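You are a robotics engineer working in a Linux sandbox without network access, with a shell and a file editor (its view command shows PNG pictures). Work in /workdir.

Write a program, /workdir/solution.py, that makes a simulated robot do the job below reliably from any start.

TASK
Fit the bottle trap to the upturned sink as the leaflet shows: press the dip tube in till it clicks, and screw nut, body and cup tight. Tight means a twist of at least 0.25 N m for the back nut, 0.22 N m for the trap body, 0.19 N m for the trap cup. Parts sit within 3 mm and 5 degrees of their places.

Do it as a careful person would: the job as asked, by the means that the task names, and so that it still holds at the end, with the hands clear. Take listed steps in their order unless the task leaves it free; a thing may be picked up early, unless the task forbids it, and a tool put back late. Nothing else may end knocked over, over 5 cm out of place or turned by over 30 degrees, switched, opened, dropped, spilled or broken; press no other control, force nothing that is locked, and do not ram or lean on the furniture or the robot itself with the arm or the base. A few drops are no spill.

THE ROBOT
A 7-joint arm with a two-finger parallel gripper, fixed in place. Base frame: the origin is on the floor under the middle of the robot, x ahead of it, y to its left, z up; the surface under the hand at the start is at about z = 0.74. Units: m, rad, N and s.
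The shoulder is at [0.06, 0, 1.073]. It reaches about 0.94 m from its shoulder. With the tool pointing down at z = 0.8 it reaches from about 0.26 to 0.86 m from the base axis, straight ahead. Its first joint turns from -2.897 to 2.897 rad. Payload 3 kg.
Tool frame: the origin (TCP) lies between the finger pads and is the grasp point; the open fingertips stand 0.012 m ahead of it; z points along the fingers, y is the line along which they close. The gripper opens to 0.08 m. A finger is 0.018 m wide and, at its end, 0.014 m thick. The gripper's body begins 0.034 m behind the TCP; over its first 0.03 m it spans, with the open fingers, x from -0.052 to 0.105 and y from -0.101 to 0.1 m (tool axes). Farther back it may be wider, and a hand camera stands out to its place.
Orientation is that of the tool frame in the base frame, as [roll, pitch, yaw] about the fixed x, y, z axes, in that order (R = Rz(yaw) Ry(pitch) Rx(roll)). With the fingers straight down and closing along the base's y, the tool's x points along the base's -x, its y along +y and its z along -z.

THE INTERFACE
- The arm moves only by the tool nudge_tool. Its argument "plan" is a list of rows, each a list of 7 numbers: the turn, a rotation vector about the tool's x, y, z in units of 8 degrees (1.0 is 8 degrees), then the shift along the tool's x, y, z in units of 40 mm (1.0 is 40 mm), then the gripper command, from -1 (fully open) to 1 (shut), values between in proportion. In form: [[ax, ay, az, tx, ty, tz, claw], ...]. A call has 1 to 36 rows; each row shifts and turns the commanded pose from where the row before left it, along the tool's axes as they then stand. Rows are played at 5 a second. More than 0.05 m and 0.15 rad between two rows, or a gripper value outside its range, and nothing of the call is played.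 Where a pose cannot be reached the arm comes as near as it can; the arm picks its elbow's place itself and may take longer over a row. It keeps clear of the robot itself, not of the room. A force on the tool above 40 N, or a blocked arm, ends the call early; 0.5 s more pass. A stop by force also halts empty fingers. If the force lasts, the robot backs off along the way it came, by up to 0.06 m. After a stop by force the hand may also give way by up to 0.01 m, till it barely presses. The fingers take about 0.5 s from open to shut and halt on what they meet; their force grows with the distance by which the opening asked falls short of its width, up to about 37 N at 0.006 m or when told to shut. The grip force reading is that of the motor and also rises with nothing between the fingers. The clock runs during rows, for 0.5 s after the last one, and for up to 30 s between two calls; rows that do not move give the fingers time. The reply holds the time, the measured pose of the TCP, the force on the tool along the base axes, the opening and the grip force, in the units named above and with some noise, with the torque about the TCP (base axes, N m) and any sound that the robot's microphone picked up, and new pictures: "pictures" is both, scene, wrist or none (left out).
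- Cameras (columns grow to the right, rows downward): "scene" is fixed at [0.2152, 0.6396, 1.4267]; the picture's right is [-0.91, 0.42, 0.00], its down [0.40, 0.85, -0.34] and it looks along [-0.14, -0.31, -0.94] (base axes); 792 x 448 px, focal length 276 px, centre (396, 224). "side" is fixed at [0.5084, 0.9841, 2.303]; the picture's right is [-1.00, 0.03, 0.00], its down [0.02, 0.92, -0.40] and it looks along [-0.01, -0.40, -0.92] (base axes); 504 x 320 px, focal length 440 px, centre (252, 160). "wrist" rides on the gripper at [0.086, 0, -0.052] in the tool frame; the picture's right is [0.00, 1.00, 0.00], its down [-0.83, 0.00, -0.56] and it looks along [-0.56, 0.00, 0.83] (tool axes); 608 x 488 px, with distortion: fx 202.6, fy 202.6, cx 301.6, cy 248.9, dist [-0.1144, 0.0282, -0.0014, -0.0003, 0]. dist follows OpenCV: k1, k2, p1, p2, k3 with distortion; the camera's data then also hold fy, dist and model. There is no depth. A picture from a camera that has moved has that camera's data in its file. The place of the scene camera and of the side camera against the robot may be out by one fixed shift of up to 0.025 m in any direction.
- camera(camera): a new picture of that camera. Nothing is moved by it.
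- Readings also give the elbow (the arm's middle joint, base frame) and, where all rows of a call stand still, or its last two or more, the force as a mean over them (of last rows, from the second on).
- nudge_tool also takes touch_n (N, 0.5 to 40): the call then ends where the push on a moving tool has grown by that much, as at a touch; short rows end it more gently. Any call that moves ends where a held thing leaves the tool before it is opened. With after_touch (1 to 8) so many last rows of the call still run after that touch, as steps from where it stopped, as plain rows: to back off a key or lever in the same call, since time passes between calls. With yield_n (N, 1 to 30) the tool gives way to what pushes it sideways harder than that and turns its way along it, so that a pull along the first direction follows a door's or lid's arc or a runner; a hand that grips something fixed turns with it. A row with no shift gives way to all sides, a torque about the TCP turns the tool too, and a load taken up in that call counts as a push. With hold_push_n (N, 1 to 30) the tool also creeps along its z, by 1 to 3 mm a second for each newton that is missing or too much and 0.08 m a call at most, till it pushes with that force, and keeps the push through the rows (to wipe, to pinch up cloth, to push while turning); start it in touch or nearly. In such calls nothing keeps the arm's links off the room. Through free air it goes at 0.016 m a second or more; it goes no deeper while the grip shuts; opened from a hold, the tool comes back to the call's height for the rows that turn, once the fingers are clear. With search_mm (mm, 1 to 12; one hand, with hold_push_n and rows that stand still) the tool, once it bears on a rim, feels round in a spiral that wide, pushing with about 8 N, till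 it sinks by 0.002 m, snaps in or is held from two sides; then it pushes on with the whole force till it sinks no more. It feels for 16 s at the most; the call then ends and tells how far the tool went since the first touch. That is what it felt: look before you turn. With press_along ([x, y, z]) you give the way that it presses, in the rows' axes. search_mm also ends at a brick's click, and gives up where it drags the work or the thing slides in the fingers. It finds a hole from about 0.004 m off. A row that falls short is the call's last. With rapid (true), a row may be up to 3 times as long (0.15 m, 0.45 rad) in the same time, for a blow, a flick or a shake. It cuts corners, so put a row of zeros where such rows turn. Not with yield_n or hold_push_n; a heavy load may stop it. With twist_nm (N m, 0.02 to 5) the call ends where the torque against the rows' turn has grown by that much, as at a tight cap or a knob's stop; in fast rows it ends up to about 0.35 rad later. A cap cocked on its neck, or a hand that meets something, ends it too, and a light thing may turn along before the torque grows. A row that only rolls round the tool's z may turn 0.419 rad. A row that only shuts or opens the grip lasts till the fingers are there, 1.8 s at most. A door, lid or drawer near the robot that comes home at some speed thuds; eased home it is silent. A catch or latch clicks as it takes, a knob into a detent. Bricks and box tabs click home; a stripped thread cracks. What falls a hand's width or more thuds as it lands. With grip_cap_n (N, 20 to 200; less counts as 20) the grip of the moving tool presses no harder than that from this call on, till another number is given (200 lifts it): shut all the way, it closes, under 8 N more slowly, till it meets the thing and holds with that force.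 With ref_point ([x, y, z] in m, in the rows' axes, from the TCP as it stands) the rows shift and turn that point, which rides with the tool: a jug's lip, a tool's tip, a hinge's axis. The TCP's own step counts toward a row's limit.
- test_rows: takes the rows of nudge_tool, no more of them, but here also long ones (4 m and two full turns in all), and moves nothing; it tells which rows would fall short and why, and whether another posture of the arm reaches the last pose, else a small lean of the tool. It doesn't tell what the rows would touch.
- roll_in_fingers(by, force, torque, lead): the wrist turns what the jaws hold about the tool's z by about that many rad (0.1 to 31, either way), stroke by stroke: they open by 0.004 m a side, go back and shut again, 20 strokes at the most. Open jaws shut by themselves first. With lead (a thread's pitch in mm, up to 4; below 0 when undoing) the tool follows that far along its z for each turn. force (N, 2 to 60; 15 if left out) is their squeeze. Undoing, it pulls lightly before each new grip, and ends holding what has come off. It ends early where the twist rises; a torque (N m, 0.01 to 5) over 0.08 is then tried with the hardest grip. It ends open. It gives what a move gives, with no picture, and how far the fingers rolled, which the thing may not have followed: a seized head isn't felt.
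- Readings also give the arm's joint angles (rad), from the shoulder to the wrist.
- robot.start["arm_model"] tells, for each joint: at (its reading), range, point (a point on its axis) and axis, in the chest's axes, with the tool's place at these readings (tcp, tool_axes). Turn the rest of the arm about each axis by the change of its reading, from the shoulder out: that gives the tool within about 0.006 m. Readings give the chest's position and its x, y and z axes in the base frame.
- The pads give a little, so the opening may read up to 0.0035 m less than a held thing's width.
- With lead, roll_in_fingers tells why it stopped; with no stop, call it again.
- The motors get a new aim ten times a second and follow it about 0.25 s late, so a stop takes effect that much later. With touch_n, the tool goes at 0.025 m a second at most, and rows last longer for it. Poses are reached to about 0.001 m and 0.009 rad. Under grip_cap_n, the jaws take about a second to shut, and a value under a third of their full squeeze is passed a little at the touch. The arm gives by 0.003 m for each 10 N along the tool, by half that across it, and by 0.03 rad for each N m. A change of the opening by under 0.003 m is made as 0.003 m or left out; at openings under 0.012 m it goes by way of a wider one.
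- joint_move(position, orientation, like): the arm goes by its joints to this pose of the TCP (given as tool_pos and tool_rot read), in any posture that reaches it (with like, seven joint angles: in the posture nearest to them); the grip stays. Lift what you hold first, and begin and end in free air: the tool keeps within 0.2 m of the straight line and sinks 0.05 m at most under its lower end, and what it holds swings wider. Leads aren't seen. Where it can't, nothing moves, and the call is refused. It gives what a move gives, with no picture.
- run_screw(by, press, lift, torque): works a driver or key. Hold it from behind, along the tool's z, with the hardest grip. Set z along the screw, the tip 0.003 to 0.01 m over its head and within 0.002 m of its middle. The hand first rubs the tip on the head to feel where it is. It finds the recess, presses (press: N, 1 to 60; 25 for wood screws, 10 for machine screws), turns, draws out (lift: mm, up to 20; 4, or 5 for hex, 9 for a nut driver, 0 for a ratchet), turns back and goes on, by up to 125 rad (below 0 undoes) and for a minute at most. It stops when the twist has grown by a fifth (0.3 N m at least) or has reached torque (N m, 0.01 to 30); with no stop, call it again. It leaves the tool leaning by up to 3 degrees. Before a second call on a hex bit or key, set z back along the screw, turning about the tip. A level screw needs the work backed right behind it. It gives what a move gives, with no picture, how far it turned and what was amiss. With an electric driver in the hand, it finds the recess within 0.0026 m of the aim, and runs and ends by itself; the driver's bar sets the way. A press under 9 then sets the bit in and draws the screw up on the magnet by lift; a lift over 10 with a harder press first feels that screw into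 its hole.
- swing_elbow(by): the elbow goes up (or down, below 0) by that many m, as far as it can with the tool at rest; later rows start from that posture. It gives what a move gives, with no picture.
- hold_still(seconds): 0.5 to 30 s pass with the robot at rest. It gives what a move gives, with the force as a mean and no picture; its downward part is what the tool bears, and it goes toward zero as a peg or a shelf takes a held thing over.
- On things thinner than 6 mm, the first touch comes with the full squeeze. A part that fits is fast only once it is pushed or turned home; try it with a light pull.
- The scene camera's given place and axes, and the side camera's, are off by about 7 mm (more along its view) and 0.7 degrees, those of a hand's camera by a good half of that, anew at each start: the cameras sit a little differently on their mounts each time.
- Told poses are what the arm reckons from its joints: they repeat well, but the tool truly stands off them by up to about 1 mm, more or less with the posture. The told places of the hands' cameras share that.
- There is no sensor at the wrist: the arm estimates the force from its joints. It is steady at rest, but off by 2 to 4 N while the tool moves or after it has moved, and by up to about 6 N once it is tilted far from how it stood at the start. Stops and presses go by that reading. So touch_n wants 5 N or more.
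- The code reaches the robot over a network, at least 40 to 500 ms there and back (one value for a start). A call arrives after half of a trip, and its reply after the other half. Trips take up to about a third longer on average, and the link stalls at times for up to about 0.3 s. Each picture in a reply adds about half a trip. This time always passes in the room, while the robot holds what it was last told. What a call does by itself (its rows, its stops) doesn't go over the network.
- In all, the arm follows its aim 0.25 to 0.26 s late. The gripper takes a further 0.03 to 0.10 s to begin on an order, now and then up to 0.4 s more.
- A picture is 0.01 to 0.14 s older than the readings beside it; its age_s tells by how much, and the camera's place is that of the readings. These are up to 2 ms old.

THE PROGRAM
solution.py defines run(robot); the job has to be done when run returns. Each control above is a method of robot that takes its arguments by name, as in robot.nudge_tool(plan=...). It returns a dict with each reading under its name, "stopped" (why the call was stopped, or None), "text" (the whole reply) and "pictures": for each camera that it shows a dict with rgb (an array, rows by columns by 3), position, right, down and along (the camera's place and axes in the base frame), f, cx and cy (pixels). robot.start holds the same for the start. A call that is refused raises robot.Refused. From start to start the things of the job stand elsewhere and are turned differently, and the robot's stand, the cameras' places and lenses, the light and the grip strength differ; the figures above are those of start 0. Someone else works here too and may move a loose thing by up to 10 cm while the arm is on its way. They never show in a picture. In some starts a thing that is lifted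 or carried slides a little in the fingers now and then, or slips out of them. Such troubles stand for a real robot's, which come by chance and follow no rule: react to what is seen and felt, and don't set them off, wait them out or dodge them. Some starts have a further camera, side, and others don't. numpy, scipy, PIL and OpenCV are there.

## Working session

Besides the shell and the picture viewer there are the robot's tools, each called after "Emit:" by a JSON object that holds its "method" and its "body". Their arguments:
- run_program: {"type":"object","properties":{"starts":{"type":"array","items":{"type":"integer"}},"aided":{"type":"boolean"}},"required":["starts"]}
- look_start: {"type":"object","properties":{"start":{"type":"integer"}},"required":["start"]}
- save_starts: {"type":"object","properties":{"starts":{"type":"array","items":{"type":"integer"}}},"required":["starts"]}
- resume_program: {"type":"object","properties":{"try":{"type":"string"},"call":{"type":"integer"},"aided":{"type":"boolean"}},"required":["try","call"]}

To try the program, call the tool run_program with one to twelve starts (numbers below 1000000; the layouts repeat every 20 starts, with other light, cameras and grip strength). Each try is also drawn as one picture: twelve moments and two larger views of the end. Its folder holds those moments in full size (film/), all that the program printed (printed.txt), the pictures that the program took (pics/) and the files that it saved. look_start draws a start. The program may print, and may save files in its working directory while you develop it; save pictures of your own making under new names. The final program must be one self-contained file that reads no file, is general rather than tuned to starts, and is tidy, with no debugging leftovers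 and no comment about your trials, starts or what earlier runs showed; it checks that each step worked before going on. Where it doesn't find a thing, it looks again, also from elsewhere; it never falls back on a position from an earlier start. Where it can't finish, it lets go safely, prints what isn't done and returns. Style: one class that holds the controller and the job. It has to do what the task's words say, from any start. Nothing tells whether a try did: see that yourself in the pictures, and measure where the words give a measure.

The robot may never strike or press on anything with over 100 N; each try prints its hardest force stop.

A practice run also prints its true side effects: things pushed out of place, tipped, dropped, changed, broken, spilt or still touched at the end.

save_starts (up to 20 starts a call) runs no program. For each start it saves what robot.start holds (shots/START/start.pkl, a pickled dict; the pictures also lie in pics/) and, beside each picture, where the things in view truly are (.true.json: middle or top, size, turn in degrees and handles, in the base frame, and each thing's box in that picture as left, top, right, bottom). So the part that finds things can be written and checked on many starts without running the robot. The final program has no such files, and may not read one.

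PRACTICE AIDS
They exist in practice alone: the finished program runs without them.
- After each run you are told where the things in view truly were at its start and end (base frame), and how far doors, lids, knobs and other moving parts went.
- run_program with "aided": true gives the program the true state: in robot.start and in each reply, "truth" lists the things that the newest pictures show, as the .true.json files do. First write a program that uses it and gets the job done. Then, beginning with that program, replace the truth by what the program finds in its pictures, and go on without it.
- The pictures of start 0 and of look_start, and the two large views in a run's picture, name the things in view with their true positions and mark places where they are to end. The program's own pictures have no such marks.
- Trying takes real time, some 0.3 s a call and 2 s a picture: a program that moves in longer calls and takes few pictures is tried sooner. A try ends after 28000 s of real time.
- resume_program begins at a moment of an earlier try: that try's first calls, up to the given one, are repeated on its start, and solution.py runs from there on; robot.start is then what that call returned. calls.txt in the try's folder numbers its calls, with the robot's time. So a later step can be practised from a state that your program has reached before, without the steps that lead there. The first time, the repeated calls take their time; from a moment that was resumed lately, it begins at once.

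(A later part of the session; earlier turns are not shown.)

```bash
cd /workdir; cat src/50_arm.py src/60_looking.py
```

```text
    # ------------------------------------------------------------------ arm and hand

    def chain(self, postures):
        """The tool's places and axes, and the joints' points and axes, for rows of joint angles."""
        R, t = np.tile(np.eye(3), (len(postures), 1, 1)), np.zeros((len(postures), 3))
        points, ways = [], []
        for point, axis, change in zip(self.joint_points, self.joint_axes, (postures - self.joint_zero).T):
            points.append(R @ point + t)
            ways.append(R @ axis)
            R = R @ turn(change[:, None] * axis)
            t = points[-1] - R @ point
        return R @ self.tool_zero[:3, 3] + t, R @ self.tool_zero[:3, :3], np.stack(points, 1), np.stack(ways, 1)

    def solve(self, T, postures):
        """Draws rows of joint angles toward a tool pose; returns those that get there."""
        for count in range(44):
            p, R, points, ways = self.chain(postures)
            error = np.hstack([T[:3, 3] - p, 0.3 * turn_of(T[:3, :3] @ R.transpose(0, 2, 1))])
            if np.abs(error).max() < 1e-4:
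                break
            J = np.concatenate([np.cross(ways, p[:, None] - points), 0.3 * ways], 2)
            relax = postures * [0, 0, -0.3, 0, -0.1, 0, 0] * (count < 14)
            rest = error - (relax[:, None] @ J)[:, 0]
            step = relax + (J @ np.linalg.solve(J.transpose(0, 2, 1) @ J + 4e-4 * np.eye(6), rest[..., None]))[..., 0]
            step /= np.maximum(np.abs(step).max(1, keepdims=True) / 0.4, 1)
            postures = np.clip(postures + step, np.maximum(self.joint_low + 0.1, [-9, -9, -9, 0.62, -9, -9, -9]),
                               self.joint_high - 0.1)
        return postures[np.linalg.norm(error, axis=1) < 0.5 * MM]

    def strain(self, postures):
        """Small for postures that are far from the joints' ends and have the elbow up."""
        share = (2 * postures - self.joint_low - self.joint_high) / (self.joint_high - self.joint_low)
        return (share ** 6).sum(-1) + 0.3 * postures[..., 2] ** 2 + 0.05 * postures[..., 4] ** 2

    def within_reach(self, T):
        return np.linalg.norm(place(T, -0.21 * Z) - self.joint_points[1]) < 0.81

    def posture(self, T):
        """The easiest joint angles for a tool pose that keep the arm off things, or None."""
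        if not self.within_reach(T):
            return None
        facing = bearing(T[:3, 3] - self.joint_points[0])
        postures = self.solve(T, np.array([(facing, 0.5, 0, 1.9, fifth, 0.7, seventh)
                                           for fifth in (-1.2, 0, 1.2) for seventh in (-2.8, -0.8, 1.2)]))
        postures = [q for q in postures[np.argsort(self.strain(postures))] if self.arm_room(q[None]) > 0]
        return postures[0] if postures else None

    def arm_room(self, postures):
        """The least gap between the wrist or forearm and the things."""
        _, _, points, ways = self.chain(postures)
        flange, wrist, elbow = points[:, 6], points[:, 5], points[:, 3]
        balls = [flange - ways[:, 6] * back for back in (0.02, 0.07, 0.12)]
        balls += [wrist + (elbow - wrist) * share for share in (0, 0.2, 0.4, 0.6)]
        return (self.gap(np.array(balls), self.others(self.held), 0.1).T - ([0.075] + [0.066] * 6)).min()

    def room(self, T, opening, ignore=(), load=None):
        """The least gap (up to 40 mm) between the things and the hand at a tool pose, with a part in it if given."""
        points, need = hand_skin(opening)
        names = self.others(self.held, *ignore)
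        gap = (self.gap(place(T, points), names, 0.045) - need).min()
        if load is not None:
            gap = min(gap, self.gap(place(T @ load, self.shapes[self.held].skin[::5]), names, 0.045).min())
        return min(gap, 0.04)

    def call(self, control, **arguments):
        self.reading = getattr(self.robot, control)(**arguments)
        self.sounds += str(self.reading.get('heard') or '')
        stop = self.reading['stopped']
        if stop and 'asked' not in stop:
            raise RuntimeError(stop)
        return bool(stop)

    def row(self, spin=(0, 0, 0), shift=(0, 0, 0)):
        claw = np.clip(1 - self.opening / 0.04, -1, 1)
        return [float(value) for value in (*np.divide(spin, 8 * DEG), *np.divide(shift, 40 * MM), claw)]

    def play(self, rows, **options):
        """Plays rows; returns whether a touch or twist that was asked for ended them."""
        return any(self.call('nudge_tool', plan=rows[i:i + 36], **options) for i in range(0, len(rows), 36))

    def move(self, goal, pace=40 * MM, rest=0, **options):
        """Moves the tool straight to a pose, by `pace` a row, and then waits for `rest` rows."""
        start = self.tool
        spin, shift = turn_of(start[:3, :3].T @ goal[:3, :3]), local(start, goal[:3, 3])
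        count = int(max(np.linalg.norm(shift) / pace, np.linalg.norm(spin) / 0.14)) + 1
        rows = [self.row(spin / count, shift / count @ turn(spin * k / count)) for k in range(count)]
        return self.play(rows + [self.row()] * rest, **options)

    def rise(self, height, pace=20 * MM, **options):
        return self.move(shifted(self.tool, Z * height), pace, **options)

    def align(self, goal, point=np.zeros(3)):
        """Moves to a pose and corrects until a point that rides with the tool is where that pose has it."""
        self.move(goal, 15 * MM, rest=1)
        for _ in range(3):
            miss = place(goal, point) - place(self.tool, point)
            if np.linalg.norm(miss) < 0.25 * MM:
                break
            self.move(shifted(self.tool, miss), rest=1)

    def grip(self, opening):
        self.opening = min(opening, 0.08)
        self.play([self.row()])

    def route(self, goal, posture, height):
        """A way to a tool pose that crosses at a height: the two poses up there and the second's joint angles."""
        ends = []
        for T, q in ((self.tool, self.joints), (goal, posture)):
            lift = max(height - T[2, 3], 0)
            tops = (shifted(T, lift * share * (Z - inward * heading(bearing(T[:3, 3]))))
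                    for share in (1, 0.6, 0.3, 0) for inward in (0, 0.25, 0.6))
            reached = ((top, q[None] if np.allclose(top, T) else self.solve(top, q[None])) for top in tops)
            ends.append(next((T, top, found[0]) for top, found in reached if len(found)))
        for T, top, _ in ends:
            need = min(self.room(T, self.opening, load=self.load) - 2 * MM, 8 * MM)
            if any(self.room(shifted(T, (top - T)[:3, 3] * share), self.opening, load=self.load) < need
                   for share in np.linspace(0, 1, int((top - T)[2, 3] / 0.02) + 2)[1:]):
                return None
        (_, first, start), (_, second, end) = ends
        postures = np.linspace(start, end, int(np.abs(end - start).max() / 0.05) + 3)
        places, turns, _, _ = self.chain(postures)
        if (self.arm_room(postures) < 0.01
                or any(self.room(pose(p, R), self.opening, load=self.load) < 0.022 for p, R in zip(places, turns))):
            return None
        return first, second, postures

    def cross(self, goal):
        """Goes up, over and down to a tool pose, as low as the things allow; returns whether there was a way."""
        posture = self.posture(goal)
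        if posture is None:
            raise RuntimeError('a pose is out of reach')
        for lifts_left in (2, 1, 0):
            heights = np.arange(min(self.tool[2, 3], goal[2, 3]), 1.25, 0.03)
            route = next(filter(None, (self.route(goal, posture, height) for height in heights)), None)
            if route is None:
                return False
            first, second, postures = route
            if first[2, 3] < self.tool[2, 3] + 2 * MM:
                break
            self.move(first, 30 * MM)
            if not lifts_left or np.abs(self.joints - postures[0]).max() < 0.25:
                break
        self.swing(second, postures)
        self.move(goal, 25 * MM, rest=1)
        return True

    def travel(self, goal):
        """Goes through free air to a tool pose, by way of a high and easy one if need be."""
        facing = bearing(self.tool[:3, 3])
        high = pose(0.45 * heading(facing) + 1.17 * Z, self.downward(facing))
        if not (self.cross(goal) or self.cross(high) and self.cross(goal)):
            raise RuntimeError('there is no free way')

    def swing(self, goal, postures):
        """Goes by the joints along postures to a pose, in halves where the whole way is refused."""
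        try:
            self.call('joint_move', position=goal[:3, 3].tolist(), like=postures[-1].tolist(),
                      orientation=Rotation.from_matrix(goal[:3, :3]).as_euler('xyz').tolist())
        except self.robot.Refused:
            if len(postures) < 5:
                self.move(goal)
                return
            middle = len(postures) // 2
            p, R, _, _ = self.chain(postures[middle:middle + 1])
            self.swing(pose(p[0], R[0]), postures[:middle + 1])
            self.swing(goal, postures[middle:])

    # ------------------------------------------------------------------ looking

    def picture(self):
        self.play([self.row()], pictures='wrist')
        return self.develop(self.reading['pictures']['wrist'])

    @staticmethod
    def downward(facing, lean=0.0):
        """The tool pointing down with its camera looking along a bearing, leaning that way."""
        return turn(heading(facing - np.pi / 2) * lean) @ axes(-Z, -heading(facing))

    def look_from(self, target, choices):
        """A picture from the first (side, lean, distance, angle off the camera's axis) that the arm can take."""
        for side, lean, distance, off in choices:
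            R = self.downward(bearing(target) + side, lean)
            sight = R @ self.mount[:3, :3] @ [0, -np.sin(off), np.cos(off)]
            T = pose(target - sight * distance - R @ self.mount[:3, 3], R)
            if self.room(T, self.opening, load=self.load) > 0.02 and self.posture(T) is not None:
                self.travel(T)
                return [self.picture()]
        return []

    def look_at(self, target, distance, sides=(0.7, -0.7), lean=0.1):
        """Pictures of a place from several sides."""
        views = []
        for side in sides if self.joints[6] < 0 else sides[::-1]:
            views += self.look_from(target, [(side * share, lean + more, distance + back, 0.17)
                                             for back in (0, 0.04, 0.1) for share in (1, 0.6, 0.3)
                                             for more in (0, 0.2, 0.4)])
        if not views:
            raise RuntimeError('a place cannot be looked at')
        return views

    def survey(self):
        """Finds the sink, calibrates the wrist camera on it, and finds the boards, the leaflet and the parts."""
        facing = bearing(self.tool[:3, 3])
        for side in (0, -0.6, -1.2, 0.6, -1.8, 1.2):
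            self.travel(pose(0.45 * heading(facing + side) + 1.2 * Z, self.downward(facing + side)))
            score, T = self.spot_sink(self.picture())
            if score > 0.45:
                break
        else:
            raise RuntimeError('the sink is not to be seen')
        self.things['sink'] = T
        facing, reach = bearing(T[:3, 3]), np.linalg.norm(T[:2, 3])
        for side, further in ((0.55, 0.08), (-0.55, 0.08), (0, -0.03)):
            self.travel(pose((reach + further) * heading(facing + side) + 1.13 * Z, self.downward(facing + side)))
            self.overview.append(self.picture())
        self.things['sink'] = self.fit('sink', T, self.overview, SLIDING, spreads=(8, 6, 4, 3, 2))
        self.spot_furniture(self.overview)

        views = self.overview[-1:]
        for choice in ((0.3, 0.4, 0.12, -0.1), (1.5, 0.1, 0.2, 0.3), (2.9, -0.2, 0.25, 0.2), (0, 0, 0.13, 0.1),
                       (-1.5, 0.1, 0.12, 0), (-1.9, -0.3, 0.14, 0.5)):
            views += self.look_from(self.things['sink'][:3, 3] + 134 * MM * Z, [choice])
        self.things['sink'] = self.fit('sink', self.things['sink'], views, SLIDING,
                                       spreads=(8, 6, 4, 3, 2, 1.5, 1, 1), calibrate=True)

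        for board, names in (('peg board', ('body', 'cup', 'tube')), ('ring board', PARTS[3::-1])):
            views = self.look_at(self.things[board][:3, 3] + 0.03 * heading(facing), 0.3, lean=0)
            self.things[board] = self.fit(board, self.things[board], views, SWIVELLING, spreads=(6, 4, 3, 2, 1, 1))
            for name in names:
                merit, T = self.seek(name, views, self.things[board][:3, 3], 0.24)
                if merit > SURE[name]:
                    self.things[name] = T

    def centre(self, name):
        return place(self.things[name], self.shapes[name].centre)

    def note_pose(self, name, T):
        """Records a loose part's pose, not sunk into its support; of the tube's two ends, the same stays its bottom."""
        sunk = -self.gap(place(T, self.shapes[name].skin), set(BOARDS) & set(self.things), 0).min()
        T = shifted(T, Z * np.clip(sunk, 0, 2 * MM))
        if name == 'tube' and name in self.things:
            old = self.things[name]
            if old[:3, 2] @ T[:3, 2] < 0:
                T = T @ TUBE_FLIP
            if np.linalg.norm(T[:3, 3] - old[:3, 3]) > 0.04:
                self.chamfers = [None, None]
        self.things[name] = T

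    def confirm_loose(self, name, spot):
        """Looks closely for a part near a spot and at its neighbours; returns whether it is there."""
        views = self.look_at(spot, 0.2)
        merit, T = self.match(name, views, spot, 24 * MM)
        if merit < SURE[name]:
            return False
        if np.linalg.norm(place(T, self.shapes[name].centre) - spot) > 0.03:
            views += self.look_at(place(T, self.shapes[name].centre), 0.2, (0.2,))
        self.note_pose(name, self.fit(name, T, views, [3 * MM] * 3 + [0.1] * 3, self.others(name, *BOARDS),
                                      (1.5, 1, 1)))
        for other in set(PARTS) & set(self.others(name, *self.stacked)):
            if np.linalg.norm(self.centre(other) - spot) < 0.15:
                self.recheck(other, views)
        return True

    def recheck(self, name, views):
        """Follows a neighbour that may have been shifted."""
        T = self.fit(name, self.things[name], views, [3 * MM] * 3 + [0.1] * 3, self.others(name, *BOARDS), (2, 1.5, 1))
        merit = self.merit(name, T, views)
        if merit < SURE[name]:
            old, spot = self.things[name], self.centre(name)
            del self.things[name]
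            merit, T = self.seek(name, views, spot, 0.14)
            self.things[name] = old
        if merit > SURE[name]:
            self.note_pose(name, T)

    def locate(self, name):
        """Finds a loose part: where it last was, then around there, then all over the table."""
        if name in self.things and self.confirm_loose(name, self.centre(name)):
            return
        sink = self.things['sink'][:3, 3]
        regions = [self.things[board][:3, 3] for board in BOARDS][::1 if name in PARTS[:4] else -1]
        regions.append(sink)
        if name in self.things:
            regions.insert(0, self.centre(name))
            del self.things[name]
        if name == 'tube':
            self.chamfers = [None, None]
        for distance, sides in ((0.3, (0.7, -0.7)), (0.42, (1.5, 0, -1.5))):
            for region in regions:
                views = self.look_at(region * [1, 1, 0] + BOARD * Z, distance, sides, lean=0)
                for merit, T in self.candidates(name, views, region, 0.8 * distance)[:3]:
                    if merit > 0.7 * SURE[name] and self.confirm_loose(name, place(T, self.shapes[name].centre)):
                        return
        raise RuntimeError(f'the {name} is not to be found')

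    def shift_sink(self, T):
        change = T[:3, 3] - self.things['sink'][:3, 3]
        for name in ['sink'] + self.stacked:
            self.things[name] = shifted(self.things[name], change)

    def track_sink(self, views):
        """Follows the sink and what is on it; returns whether it is about where it was."""
        old, hiders = self.things['sink'], self.others('sink', 'leaflet', *BOARDS)
        T = self.fit('sink', old, views, SLIDING, hiders, (4, 3, 2, 1, 1))
        if self.score('sink', T, views, hiders, 0.2) < SURE['sink']:
            return False
        self.shift_sink(T)
        return True

    def locate_sink(self):
        """Finds the sink again from high up, after it has been moved."""
        for sides in ((0.6, -0.6), (1.4, 0, -1.4)):
            views = self.look_at(self.things['sink'][:3, 3] + 0.1 * Z, 0.38, sides, lean=0)
            self.shift_sink(self.sweep('sink', views, [self.things['sink']], level_grid(0.14, 4 * MM))[0])
            if self.track_sink(views):
                return
        raise RuntimeError('the sink is not to be seen')

    def check_load(self, view):
        """Measures how the held part sits between the fingers."""
        name = self.held
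        shape = f'held {name}' if f'held {name}' in self.shapes else name
        views = [SimpleNamespace(**{**vars(view), 'tool': np.eye(4)})]
        steady = self.fit(shape, self.load, views, (1 * MM, 0.1 * MM, 0.15 * MM, 0.003, 0.01, 0.02))
        score = self.score(shape, steady, views, showing=0.4)
        pitched = [pose(R=turn(Y * angle)) @ self.load for angle in np.arange(-30, 31, 3) * DEG]
        slid = [self.fit(shape, T, views, (5 * MM, 0.2 * MM, 5 * MM, 0.02, 0.1, 0.05))
                for T in [self.load] + self.sweep(shape, views, pitched, level_grid(12 * MM, MM)[:, [0, 2, 1]])[:3]]
        best, T = max(((self.score(shape, T, views, showing=0.4), T) for T in slid), key=lambda item: item[0])
        self.load = T if best > score + 0.04 else steady
        self.things[name] = view.tool @ self.load
        if max(best, score) < SURE[name] or self.colour_share(name, self.load, views) < 0.3:
            raise RuntimeError(f'the {name} is not in the hand')
```

```bash
cd /workdir; cat src/70_handling.py; cat dev/harness.py; cat dev/mk.sh
```

```text
    # ------------------------------------------------------------------ picking and putting down

    @staticmethod
    def grasp(yaw, slant, height):
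        """A tool pose in a part's frame: closing along `yaw`, slanted from the part's axis, at a height on it."""
        return pose(height * Z, turn(heading(yaw) * slant) @ axes(-Z, heading(yaw + np.pi / 2)))

    def grasps(self, name, T, kind):
        """Grasps of a kind on a part at pose T, as (cost, grasp, width, skew), the cheapest first.

        'fitting' and 'righting' grasps take the part by its top end; 'across' is square to its axis.
        A skewed grasp turns the part about the vertical as the fingers close.
        """
        width, _, lows = GRIPS[name]
        level = bearing(np.cross(Z, T[2, :3]))
        yaws = np.arange(6) * np.pi / 3 if name == 'nut' else level + np.arange(90) * 4 * DEG
        if kind == 'across':
            spots = ACROSS.get(name, [(self.shapes[name].centre[2] / MM, width)])
            choices = [(0.25 * i + abs(angle - 90) / 40 + abs(skew) / 12, slant, height, across, skew)
                       for i, (height, across) in enumerate(spots) for angle in range(50, 131, 10)
                       for slant in (angle, -angle) for skew in (SKEWS if name == 'tube' else (0,))]
        else:
            slants = FITTING_SLANTS.get(name, RING_SLANTS) if kind == 'fitting' else RIGHTING_SLANTS
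            choices = [(i + min(abs(abs(slant) - abs(slants[0])) / 12, 2.5), slant,
                        low + 12 * np.cos(slant * DEG) + 9 * abs(np.sin(slant * DEG)), width, 0)
                       for i, low in enumerate(lows) for slant in slants]
        found = []
        for cost, slant, height, width, skew in choices:
            backs = (0,) if abs(slant) < 32 else (3, 6, 8.5) if name == 'tube' else (0, 3, 6)
            for yaw in yaws:
                G = self.grasp(yaw, slant * DEG, height * MM) @ pose(SEAL_WALL * Y * (name == 'seal'))
                rise = T[2, :3] @ G[:3, :3]
                if rise[2] < -np.cos(52 * DEG) and self.within_reach(self.swivelled(T, G, skew * DEG) @ G):
                    askew = 3 * abs(rise[1]) * (len(backs) > 1)
                    found += [(cost + 0.012 * back ** 2 + askew, G @ pose(-back * MM * Z), width * MM, skew * DEG)
                              for back in backs]
        return sorted(found, key=lambda item: item[0])

    @staticmethod
    def swivelled(T, G, angle):
        """A part's pose T, turned about the vertical through a grasp on it."""
        R, pivot = turn(Z * angle), place(T, G[2, 3] * Z)
        return pose(pivot - R @ pivot, R) @ T

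    def crowding(self, name, T, width, opening):
        """A cost for how close the hand comes to things on its way into a grasp; infinite if it would touch."""
        cost = 0
        for back, gape, ignore in ((0, opening, ()), (0, width, (name,)),
                                   (12 * MM, opening, ()), (24 * MM, opening, ()), (APPROACH, opening, ())):
            points, need = hand_skin(round(gape, 4))
            gaps = self.gap(place(T, points - back * Z), self.others(self.held, *ignore), 0.012) - need
            if gaps.min() < -0.4 * MM:
                return np.inf
            cost += (np.maximum(1 - gaps / (6 * MM), 0) ** 2).sum() / 12
        return cost

    def plan_grasp(self, name, kind):
        """The best grasp of a kind on a part where it is, or None."""
        T, best, least = self.things[name], None, np.inf
        for cost, G, width, skew in self.grasps(name, T, kind):
            if cost > least - 0.15:
                break
            turned = self.swivelled(T, G, skew)
            tool, span = turned @ G, width / np.cos(skew) + 18 * MM * abs(np.tan(skew))
            crowding, opening = min((self.crowding(name, tool, width, opening), opening)
                                    for opening in np.minimum([span + 16 * MM, span + 9 * MM], 0.08))
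            if cost + crowding > least - 0.15 or crowding == np.inf:
                continue
            if skew and self.gap(place(turned, self.shapes[name].skin), self.others(name), 0).min() < -2.5 * MM:
                continue
            posture = self.posture(tool)
            if posture is not None and self.posture(tool @ pose(-APPROACH * Z)) is not None:
                total = cost + crowding + self.strain(posture)
                if total < least:
                    best, least = SimpleNamespace(cost=total, grasp=G, width=width, opening=opening, skew=skew), total
        return best

    def pick(self, name, plan):
        """Takes a part by a planned grasp, lifts it clear and sees that it is in the hand."""
        G = plan.grasp
        self.grip(plan.opening)
        self.travel(self.swivelled(self.things[name], G, plan.skew) @ G @ pose(-APPROACH * Z))
        views, hiders = [self.picture()], self.others(name, *BOARDS)
        T = self.fit(name, self.things[name], views, (1.5 * MM, 1.5 * MM, 0.1 * MM, 0.002, 0.002, 0.005), hiders)
        if (self.merit(name, T, views, 0.15) < 0.8 * SURE[name]
                or np.linalg.norm((T - self.things[name])[:3, 3]) > 5 * MM):
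            raise RuntimeError(f'the {name} is not where it was')
        self.things[name], T = T, self.swivelled(T, G, plan.skew)
        goal = T @ G
        if self.move(goal @ pose(-4 * MM * Z), 3 * MM, touch_n=8) or self.move(goal, MM, touch_n=8):
            if local(self.tool, goal[:3, 3])[2] > 2 * MM:
                self.move(goal @ pose(-APPROACH * Z), 10 * MM)
                raise RuntimeError(f'the fingers met something beside the {name}')
            self.move(self.tool @ pose(-0.8 * MM * Z))
        self.grip(GRIPS[name][1] * MM)
        if name == 'gasket':
            self.shapes['held gasket'] = squashed(self.shapes[name], self.reading['opening'] / plan.width)
            spin = pose(R=turn(Z * (bearing(G[:3, 1]) - np.pi / 2)))
            T, G = T @ spin, spin.T @ G
        elif not -5 * MM < self.reading['opening'] - plan.width < 5 * MM + 0.01 * abs(plan.skew):
            self.grip(plan.opening)
            self.move(goal @ pose(-APPROACH * Z), 10 * MM)
            raise RuntimeError(f'the fingers missed the {name}')
        self.held, self.load = name, np.linalg.inv(G)
        self.load[[0, 2], 3] = (np.linalg.inv(self.tool) @ T)[[0, 2], 3]
        self.rise(max(TABLE + (HEIGHTS[name][0] + 20) * MM - T[2, 3], 0.02) if self.near_axis(name) else 0.04, 8 * MM)
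        self.check_load(self.picture())

    def release(self, extra=12 * MM):
        self.things[self.held] = self.tool @ self.load
        self.held = self.load = None
        self.grip(self.reading['opening'] + extra)

    def free_spots(self):
        """Places on the boards, the roomy and near ones first."""
        spots = np.concatenate([place(self.things[board], level_grid(75 * MM, 25 * MM) + (BOARD - TABLE) * Z)
                                for board in BOARDS])
        room = np.minimum(self.gap(spots + 0.02 * Z, self.others(self.held, *BOARDS), floor=-1), 0.11)
        cost = (-room + 0.4 * np.maximum(np.abs(np.linalg.norm(spots[:, :2], axis=1) - 0.58) - 0.08, 0)
                + 0.08 * np.linalg.norm(spots - self.tool[:3, 3], axis=1))
        return spots[np.argsort(cost)]

    def plan_rest(self):
        """The tool pose that sets the held part on a free spot: standing if it can be, or else lying."""
        name, unload, width = self.held, np.linalg.inv(self.load), self.reading['opening']
        if name != 'tube' and self.load[2, 2] < -np.cos(72 * DEG):
            R, yaws = np.eye(3), None
        else:
            up = unit(np.cross(Z, X if name == 'body' else unload[:3, 1]))
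            R, yaws = axes(up * -np.sign(up @ unload[:3, 2]), -Z).T, (0, 0.5, -0.5, 1, -1, 1.6, -1.6, 2.3, -2.3, np.pi)
        aim = R @ (unload[:3, 2] if abs((R @ unload[:3, 2])[2]) < 0.95 else -unload[:3, 0]) if yaws is None else X
        for spot in self.free_spots()[:40]:
            options = []
            for yaw in yaws or np.arange(-5, 7) * np.pi / 6:
                T = self.resting(name, turn(Z * (bearing(spot) + yaw - bearing(aim))) @ R, spot)
                skin = place(T, self.shapes[name].skin[::3]) + 6 * MM * Z
                if self.gap(skin, self.others(name), 0.01).min() > 5 * MM:
                    crowding = self.crowding(name, shifted(T, 4 * MM * Z) @ unload, width, width + 0.014)
                    posture = self.posture(T @ unload) if crowding < 3 else None
                    if posture is not None:
                        options.append((crowding + self.strain(posture) + (0.8 if yaws else 0.1) * abs(yaw), T @ unload))
            if options:
                return min(options, key=lambda item: item[0])[1]
        raise RuntimeError(f'there is no room to put the {name} down')

    def put_down(self):
        """Sets the held part on a free spot and draws the hand back."""
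        goal = self.plan_rest()
        part = goal @ self.load
        self.travel(shifted(goal, 0.03 * Z))
        self.check_load(self.picture())
        goal = part @ np.linalg.inv(self.load)
        self.move(shifted(goal, 0.025 * Z))
        if not self.move(shifted(goal, 5 * MM * Z), 3 * MM, touch_n=7):
            self.rise(-9 * MM, MM, touch_n=6)
        self.rise(MM)
        self.release()
        self.move(self.tool @ pose(-APPROACH * Z), 8 * MM)

    def bare_spots(self):
        """Places where the overview shows nothing but wood, the near ones first."""
        cells, tint, seen = self.chart(self.overview, self.things['sink'][:3, 3], 0.66, TABLE)
        wood = ndimage.binary_closing(seen & (tint[..., 1] - tint[..., 2] > 0.2), iterations=2)
        room = ndimage.distance_transform_edt(wood)[::8, ::8] * 3 * MM
        cells = cells[::8, ::8]
        cost = 0.15 * np.linalg.norm(cells - self.tool[:3, 3], axis=-1) - np.minimum(room, 0.07)
        return cells[room > 0.035][np.argsort(cost[room > 0.035])]

    def chamfer(self, view):
        """Near 1 if the held tube's bottom end shows chamfered against the wood, near 0 if it shows square."""
        hand = SimpleNamespace(**{**vars(view), 'tool': np.linalg.inv(self.load)})
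        corner = np.round(self.project(hand, 3 * MM * Z)).astype(int) - 48
        patch = cv2.getRectSubPix(view.warmth, (97, 97), tuple(corner + 48.0)).ravel()
        v, u = np.mgrid[-48:49, -48:49].reshape(2, -1) / 48

        def silhouette(outline, blur, change):
            rings = np.array([(r + change[2]) * heading(a) + z * Z for r, z in outline for a in np.arange(72) * 5 * DEG])
            hull = cv2.convexHull(((self.project(hand, rings * MM) + change[:2] - corner + 0.5) * 8 - 0.5).astype(np.float32))
            fine = cv2.fillConvexPoly(np.zeros((776, 776), np.uint8), np.round(hull * 16).astype(np.int32), 255, shift=4)
            return cv2.GaussianBlur(cv2.resize(fine / 255.0, (97, 97), interpolation=cv2.INTER_AREA), (0, 0), blur).ravel()

        square, cut, fits = ((13, 0), (13, 50)), ((11.5, 0), (13, 1.5), (13, 50)), []
        for blur in (0.7, 1.0, 1.4, 2.0, 2.8):
            change = np.zeros(3)
            for _ in range(4):
                plain, other = silhouette(square, blur, change), silhouette(cut, blur, change)
                slopes = [silhouette(square, blur, change + step) - silhouette(square, blur, change - step)
                          for step in np.eye(3) / 2]
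                rows = np.column_stack([plain, other - plain, *slopes, np.ones_like(u), u, v, plain * u, plain * v])
                rim = ndimage.gaussian_filter((plain * (1 - plain)).reshape(97, 97), 2).ravel() > 0.004
                weights = np.linalg.lstsq(rows[rim], patch[rim], rcond=None)[0]
                change += np.clip(weights[2:5] / weights[0], -1.5, 1.5)
            fits.append((np.std(rows[rim] @ weights - patch[rim]), weights[1] / weights[0]))
        return min(fits)[1]

    def measure_chamfer(self):
        """Holds the tube's bottom end over bare wood and measures its chamfer."""
        end, eye = self.load[:3, 3], self.mount[:3, 3]
        level = axes(eye - end, self.load[:3, 2]).T
        for spot in self.bare_spots()[:60:3]:
            for yaw in (0, 0.8, -0.8, 1.6, -1.6):
                R = turn(Z * (bearing(spot) + np.pi + yaw)) @ level
                T = pose(spot + 0.11 * Z - R @ end, R)
                if self.room(T, self.opening, load=self.load) > 0.025 and self.posture(T) is not None:
                    self.travel(T)
                    view = self.picture()
                    self.check_load(view)
                    return self.chamfer(view)
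        raise RuntimeError('there is no bare wood to see the tube against')

    def flip_tube(self):
        """Takes the tube's other end for its bottom."""
        self.things['tube'] = self.things['tube'] @ TUBE_FLIP
        self.chamfers.reverse()
        if self.held:
            self.load = self.load @ TUBE_FLIP

    def tube_is_right(self):
        """Whether the held tube's free end is the chamfered one."""
        if self.chamfers[0] is None:
            self.chamfers[0] = self.measure_chamfer()
        return self.chamfers[0] > (0.5 if self.chamfers[1] is None else self.chamfers[1])

    def fetch(self, name):
        """Ends with a part in the hand as it is to be fitted, standing it up or turning it round on the way."""
        for _ in range(5):
            if not (self.near_axis(name) and self.seen_on_stack(name)):
                self.locate(name)
            plan = self.plan_grasp(name, 'fitting')
            if name == 'tube' and self.chamfers == [None, None]:
                self.flip_tube()
                other = self.plan_grasp(name, 'fitting')
                if other and (not plan or other.cost < plan.cost):
                    plan = other
                else:
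                    self.flip_tube()
            if plan:
                self.pick(name, plan)
                if name != 'tube' or self.tube_is_right():
                    return
                self.flip_tube()
            else:
                plan = name != 'tube' and self.plan_grasp(name, 'righting') or self.plan_grasp(name, 'across')
                if not plan:
                    raise RuntimeError(f'the {name} cannot be grasped where it lies')
                self.pick(name, plan)
            self.put_down()
        raise RuntimeError(f'the {name} does not come to lie well')


# ---------------------------------------------------------------- development harness
import pickle, time, traceback, os, sys
np.set_printoptions(precision=1, suppress=True, linewidth=220)
RESUME = None
STOP_AFTER = None
NAMES={'sink':'upturned steel sink','seal':'rubber seal','washer':'plastic washer','nut':'back nut','gasket':'stepped gasket','body':'trap body','tube':'dip tube','cup':'trap cup','leaflet':'leaflet'}
LOG = open('log.txt', 'w', buffering=1)
class Done(BaseException): pass
class Spy(TrapFitter):
    ncall = 0; depth = 0; truth = {}; nimg = 0; last_views = (); npic = 0
    def log(self, *a): print(f'[{self.ncall} {self.reading["clock"]:.0f}s]', '  ' * self.depth, *a, file=LOG)
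    def call(self, control, **k):
        try:
            return super().call(control, **k)
        except self.robot.Refused as e:
            self.log('REFUSED', control, e); raise
        finally:
            self.ncall += 1; r = self.reading
            if r.get('truth') and k.get('pictures'): self.truth = {t['name']: t for t in r['truth']}
            opts = {a: b for a, b in k.items() if a not in ('plan', 'position', 'orientation', 'like')}
            extra = [l for l in r['text'].split('\n') if l.split(':')[0] not in ('clock','tool_pos','tool_rot','wrist_force','ft_torque','opening','grip_force','joint angles','elbow','chest position','chest axes')]
            self.log('.', control[:5], len(k.get('plan', '')), opts or '', 'p', np.array(r['tool_pos']) * 1000, 'F', np.array(r['wrist_force']), 'tz %.2f' % r['ft_torque'][2], 'op %.1f' % (r['opening'] * 1000), 'j7 %.2f' % r['joint angles'][6], ' | '.join(extra)[:260] if not k.get('pictures') else (r['stopped'] or ''), r.get('heard') or '')
    def develop(self, picture):
        v = super().develop(picture); v.rgb = picture['rgb']; self.npic += 1; v.n = self.npic; self.last_views = (list(self.last_views) + [v])[-3:]
        pickle.dump(dict(call=self.ncall, pic={k: x for k, x in picture.items() if k != 'rgb'}, reading={k: x for k, x in self.reading.items() if k != 'pictures'},
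                         state={k: x for k, x in vars(self).items() if k in ('things', 'load', 'held', 'mount', 'told_mount', 'stacked', 'done')}), open(f'm{v.n:03d}.pkl', 'wb'))
        cv2.imwrite(f'v{v.n:03d}.jpg', v.rgb[::-1, ::-1, ::-1], [cv2.IMWRITE_JPEG_QUALITY, 85])
        return v
    def err(self, name):
        t = self.truth.get(NAMES[name])
        if name not in self.things: return 'unknown'
        s = f'{name} at {self.centre(name) * 1000} tilt {tilt_of(self.things[name]) / DEG:.1f}'
        return s + (f' err {(self.centre(name) - t["centre"]) * 1000} true tilt {t.get("tilt")}' if t else '')
    def draw(self, tag, name, views, shape=None):
        ims = []
        if name not in self.things: return
        for v in views:
            T = self.things[name]; c = np.round(self.project(v, self.centre(name))); half, scale = 110, 2
            im = cv2.getRectSubPix(v.rgb[:, :, ::-1].copy(), (2 * half + 1, 2 * half + 1), (float(c[0]), float(c[1])))
            im = (255 * (cv2.resize(im, None, fx=scale, fy=scale, interpolation=cv2.INTER_CUBIC) / 255.) ** 0.75).astype('uint8')
            for n, sh, col in ((name, shape or name, (0, 255, 0)), ('sink', 'sink', (255, 0, 255))):
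                p, t, o, _ = self.contour(v, sh, self.things[n], self.others(n, 'leaflet', *BOARDS))
                for q in (self.project(v, p) - c + half + 0.5) * scale - 0.5: cv2.circle(im, (int(q[0] * 16), int(q[1] * 16)), 12, col, -1, cv2.LINE_AA, 4)
            im = im[::-1, ::-1].copy(); cv2.putText(im, f'{self.ncall} {tag} {name} v{v.n}', (4, 16), 0, 0.55, (0, 255, 255), 1); ims.append(im)
        for im in ims:
            self.nimg += 1; cv2.imwrite(f'o{self.nimg:03d}_{tag}_{name}.jpg', im, [cv2.IMWRITE_JPEG_QUALITY, 90])
    def save(self, tag):
        keep = {k: v for k, v in vars(self).items() if k not in ('robot', 'shapes', 'reading', 'last_views')}
        pickle.dump(keep, open(f's_{tag}_{self.ncall}.pkl', 'wb'))
def brief(x):
    if isinstance(x, np.ndarray): return str(x[:3, 3] * 1000) if x.shape == (4, 4) else str(x * 1000) if x.shape == (3,) else 'arr'
    if isinstance(x, SimpleNamespace): return f'plan(cost {x.cost:.1f} slant {np.arccos(np.clip(-x.grasp[2,2],-1,1))/DEG:.0f} h {x.grasp[2,3]*1000:.0f} op {x.opening*1000:.0f} skew {x.skew/DEG:.0f})' if hasattr(x, 'cost') else 'view'
    if isinstance(x, (list, tuple)): return '[' + ','.join(brief(y) for y in x[:4]) + ']'
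    return f'{x:.3f}' if isinstance(x, float) else str(x)
def spy(method, after=None, quiet=False):
    inner = getattr(TrapFitter, method)
    def outer(self, *a, **k):
        if method == 'install': self.save(a[0])
        if not quiet: self.log('>', method, *map(brief, a))
        self.depth += 1; t0 = time.time(); r = None
        try:
            r = inner(self, *a, **k); return r
        except Exception as e:
            r = 'RAISED ' + repr(e)
            if not isinstance(e, (RuntimeError, self.robot.Refused)): self.log(traceback.format_exc())
            raise
        finally:
            self.depth -= 1
            try: note = after(self, *a) if after else ''
            except Exception as e: note = repr(e)
            self.log('<', method, *(map(brief, a[:1]) if quiet else ()), '=', brief(r), note or '', '(%.0fs)' % (time.time() - t0))
            if method == 'install' and a[0] == STOP_AFTER: raise Done
    setattr(Spy, method, outer)
def a_survey(f):
    return '\n   '.join([''] + [f.err(n) for n in ('sink',) + PARTS] + [f'mount {(f.mount - f.told_mount)[:3, 3] * 1000}'])
def a_loose(f, name, *a): f.draw('loose', name, f.last_views[-2:]); return f.err(name)
def a_stack(f, name): f.draw('stack', name, f.last_views[-2:]); return f.err(name) + ' ' + f.err('sink')
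def a_load(f, view):
    n = f.held; f.draw('load', n, [view], f'held {n}' if f'held {n}' in f.shapes else n)
    return f'{f.err(n)} load {f.load[:3, 3] * 1000} axis {f.load[:3, 2] * 100}'
for m in ('install', 'fetch', 'locate', 'locate_sink', 'pick', 'put_down', 'hover', 'set_on', 'comb', 'press', 'screw', 'regrip', 'tighten', 'let_go', 'measure_chamfer', 'resists_pull', 'inspect', 'stand_over'):
    if hasattr(TrapFitter, m): spy(m)
spy('survey', a_survey); spy('confirm_loose', a_loose); spy('seen_on_stack', a_stack); spy('check_load', a_load, True)
spy('track_sink', lambda f, v: f.err('sink'), True)
for m in ('plan_grasp', 'lower', 'chamfer', 'match', 'plan_rest'): spy(m, None, True)
def run(robot):
    t0 = time.time()
    if RESUME:
        f = Spy.__new__(Spy); vars(f).update(pickle.load(open(RESUME, 'rb'))); f.robot, f.reading, f.shapes = robot, robot.start, build_shapes()
        f.survey = lambda: None; f.depth = 0; inner = f.install
        f.install = lambda name: None if name in f.done else inner(name)
    else:
        f = Spy(robot)
    try: f.run()
    except Done: pass
    print('calls', f.ncall, 'pics', f.npic, 'clock', f.reading['clock'], 'real %.0f' % (time.time() - t0))
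# mk.sh [resume-state|-] [stop-after]
cd /workdir; cat src/*.py dev/harness.py > solution.py
[ -n "$1" ] && [ "$1" != - ] && sed -i "s#^RESUME = None#RESUME = '$(realpath $1)'#" solution.py
[ -n "$2" ] && sed -i "s#^STOP_AFTER = None#STOP_AFTER = '$2'#" solution.py
python -c "import solution" && rm -f log.txt
```

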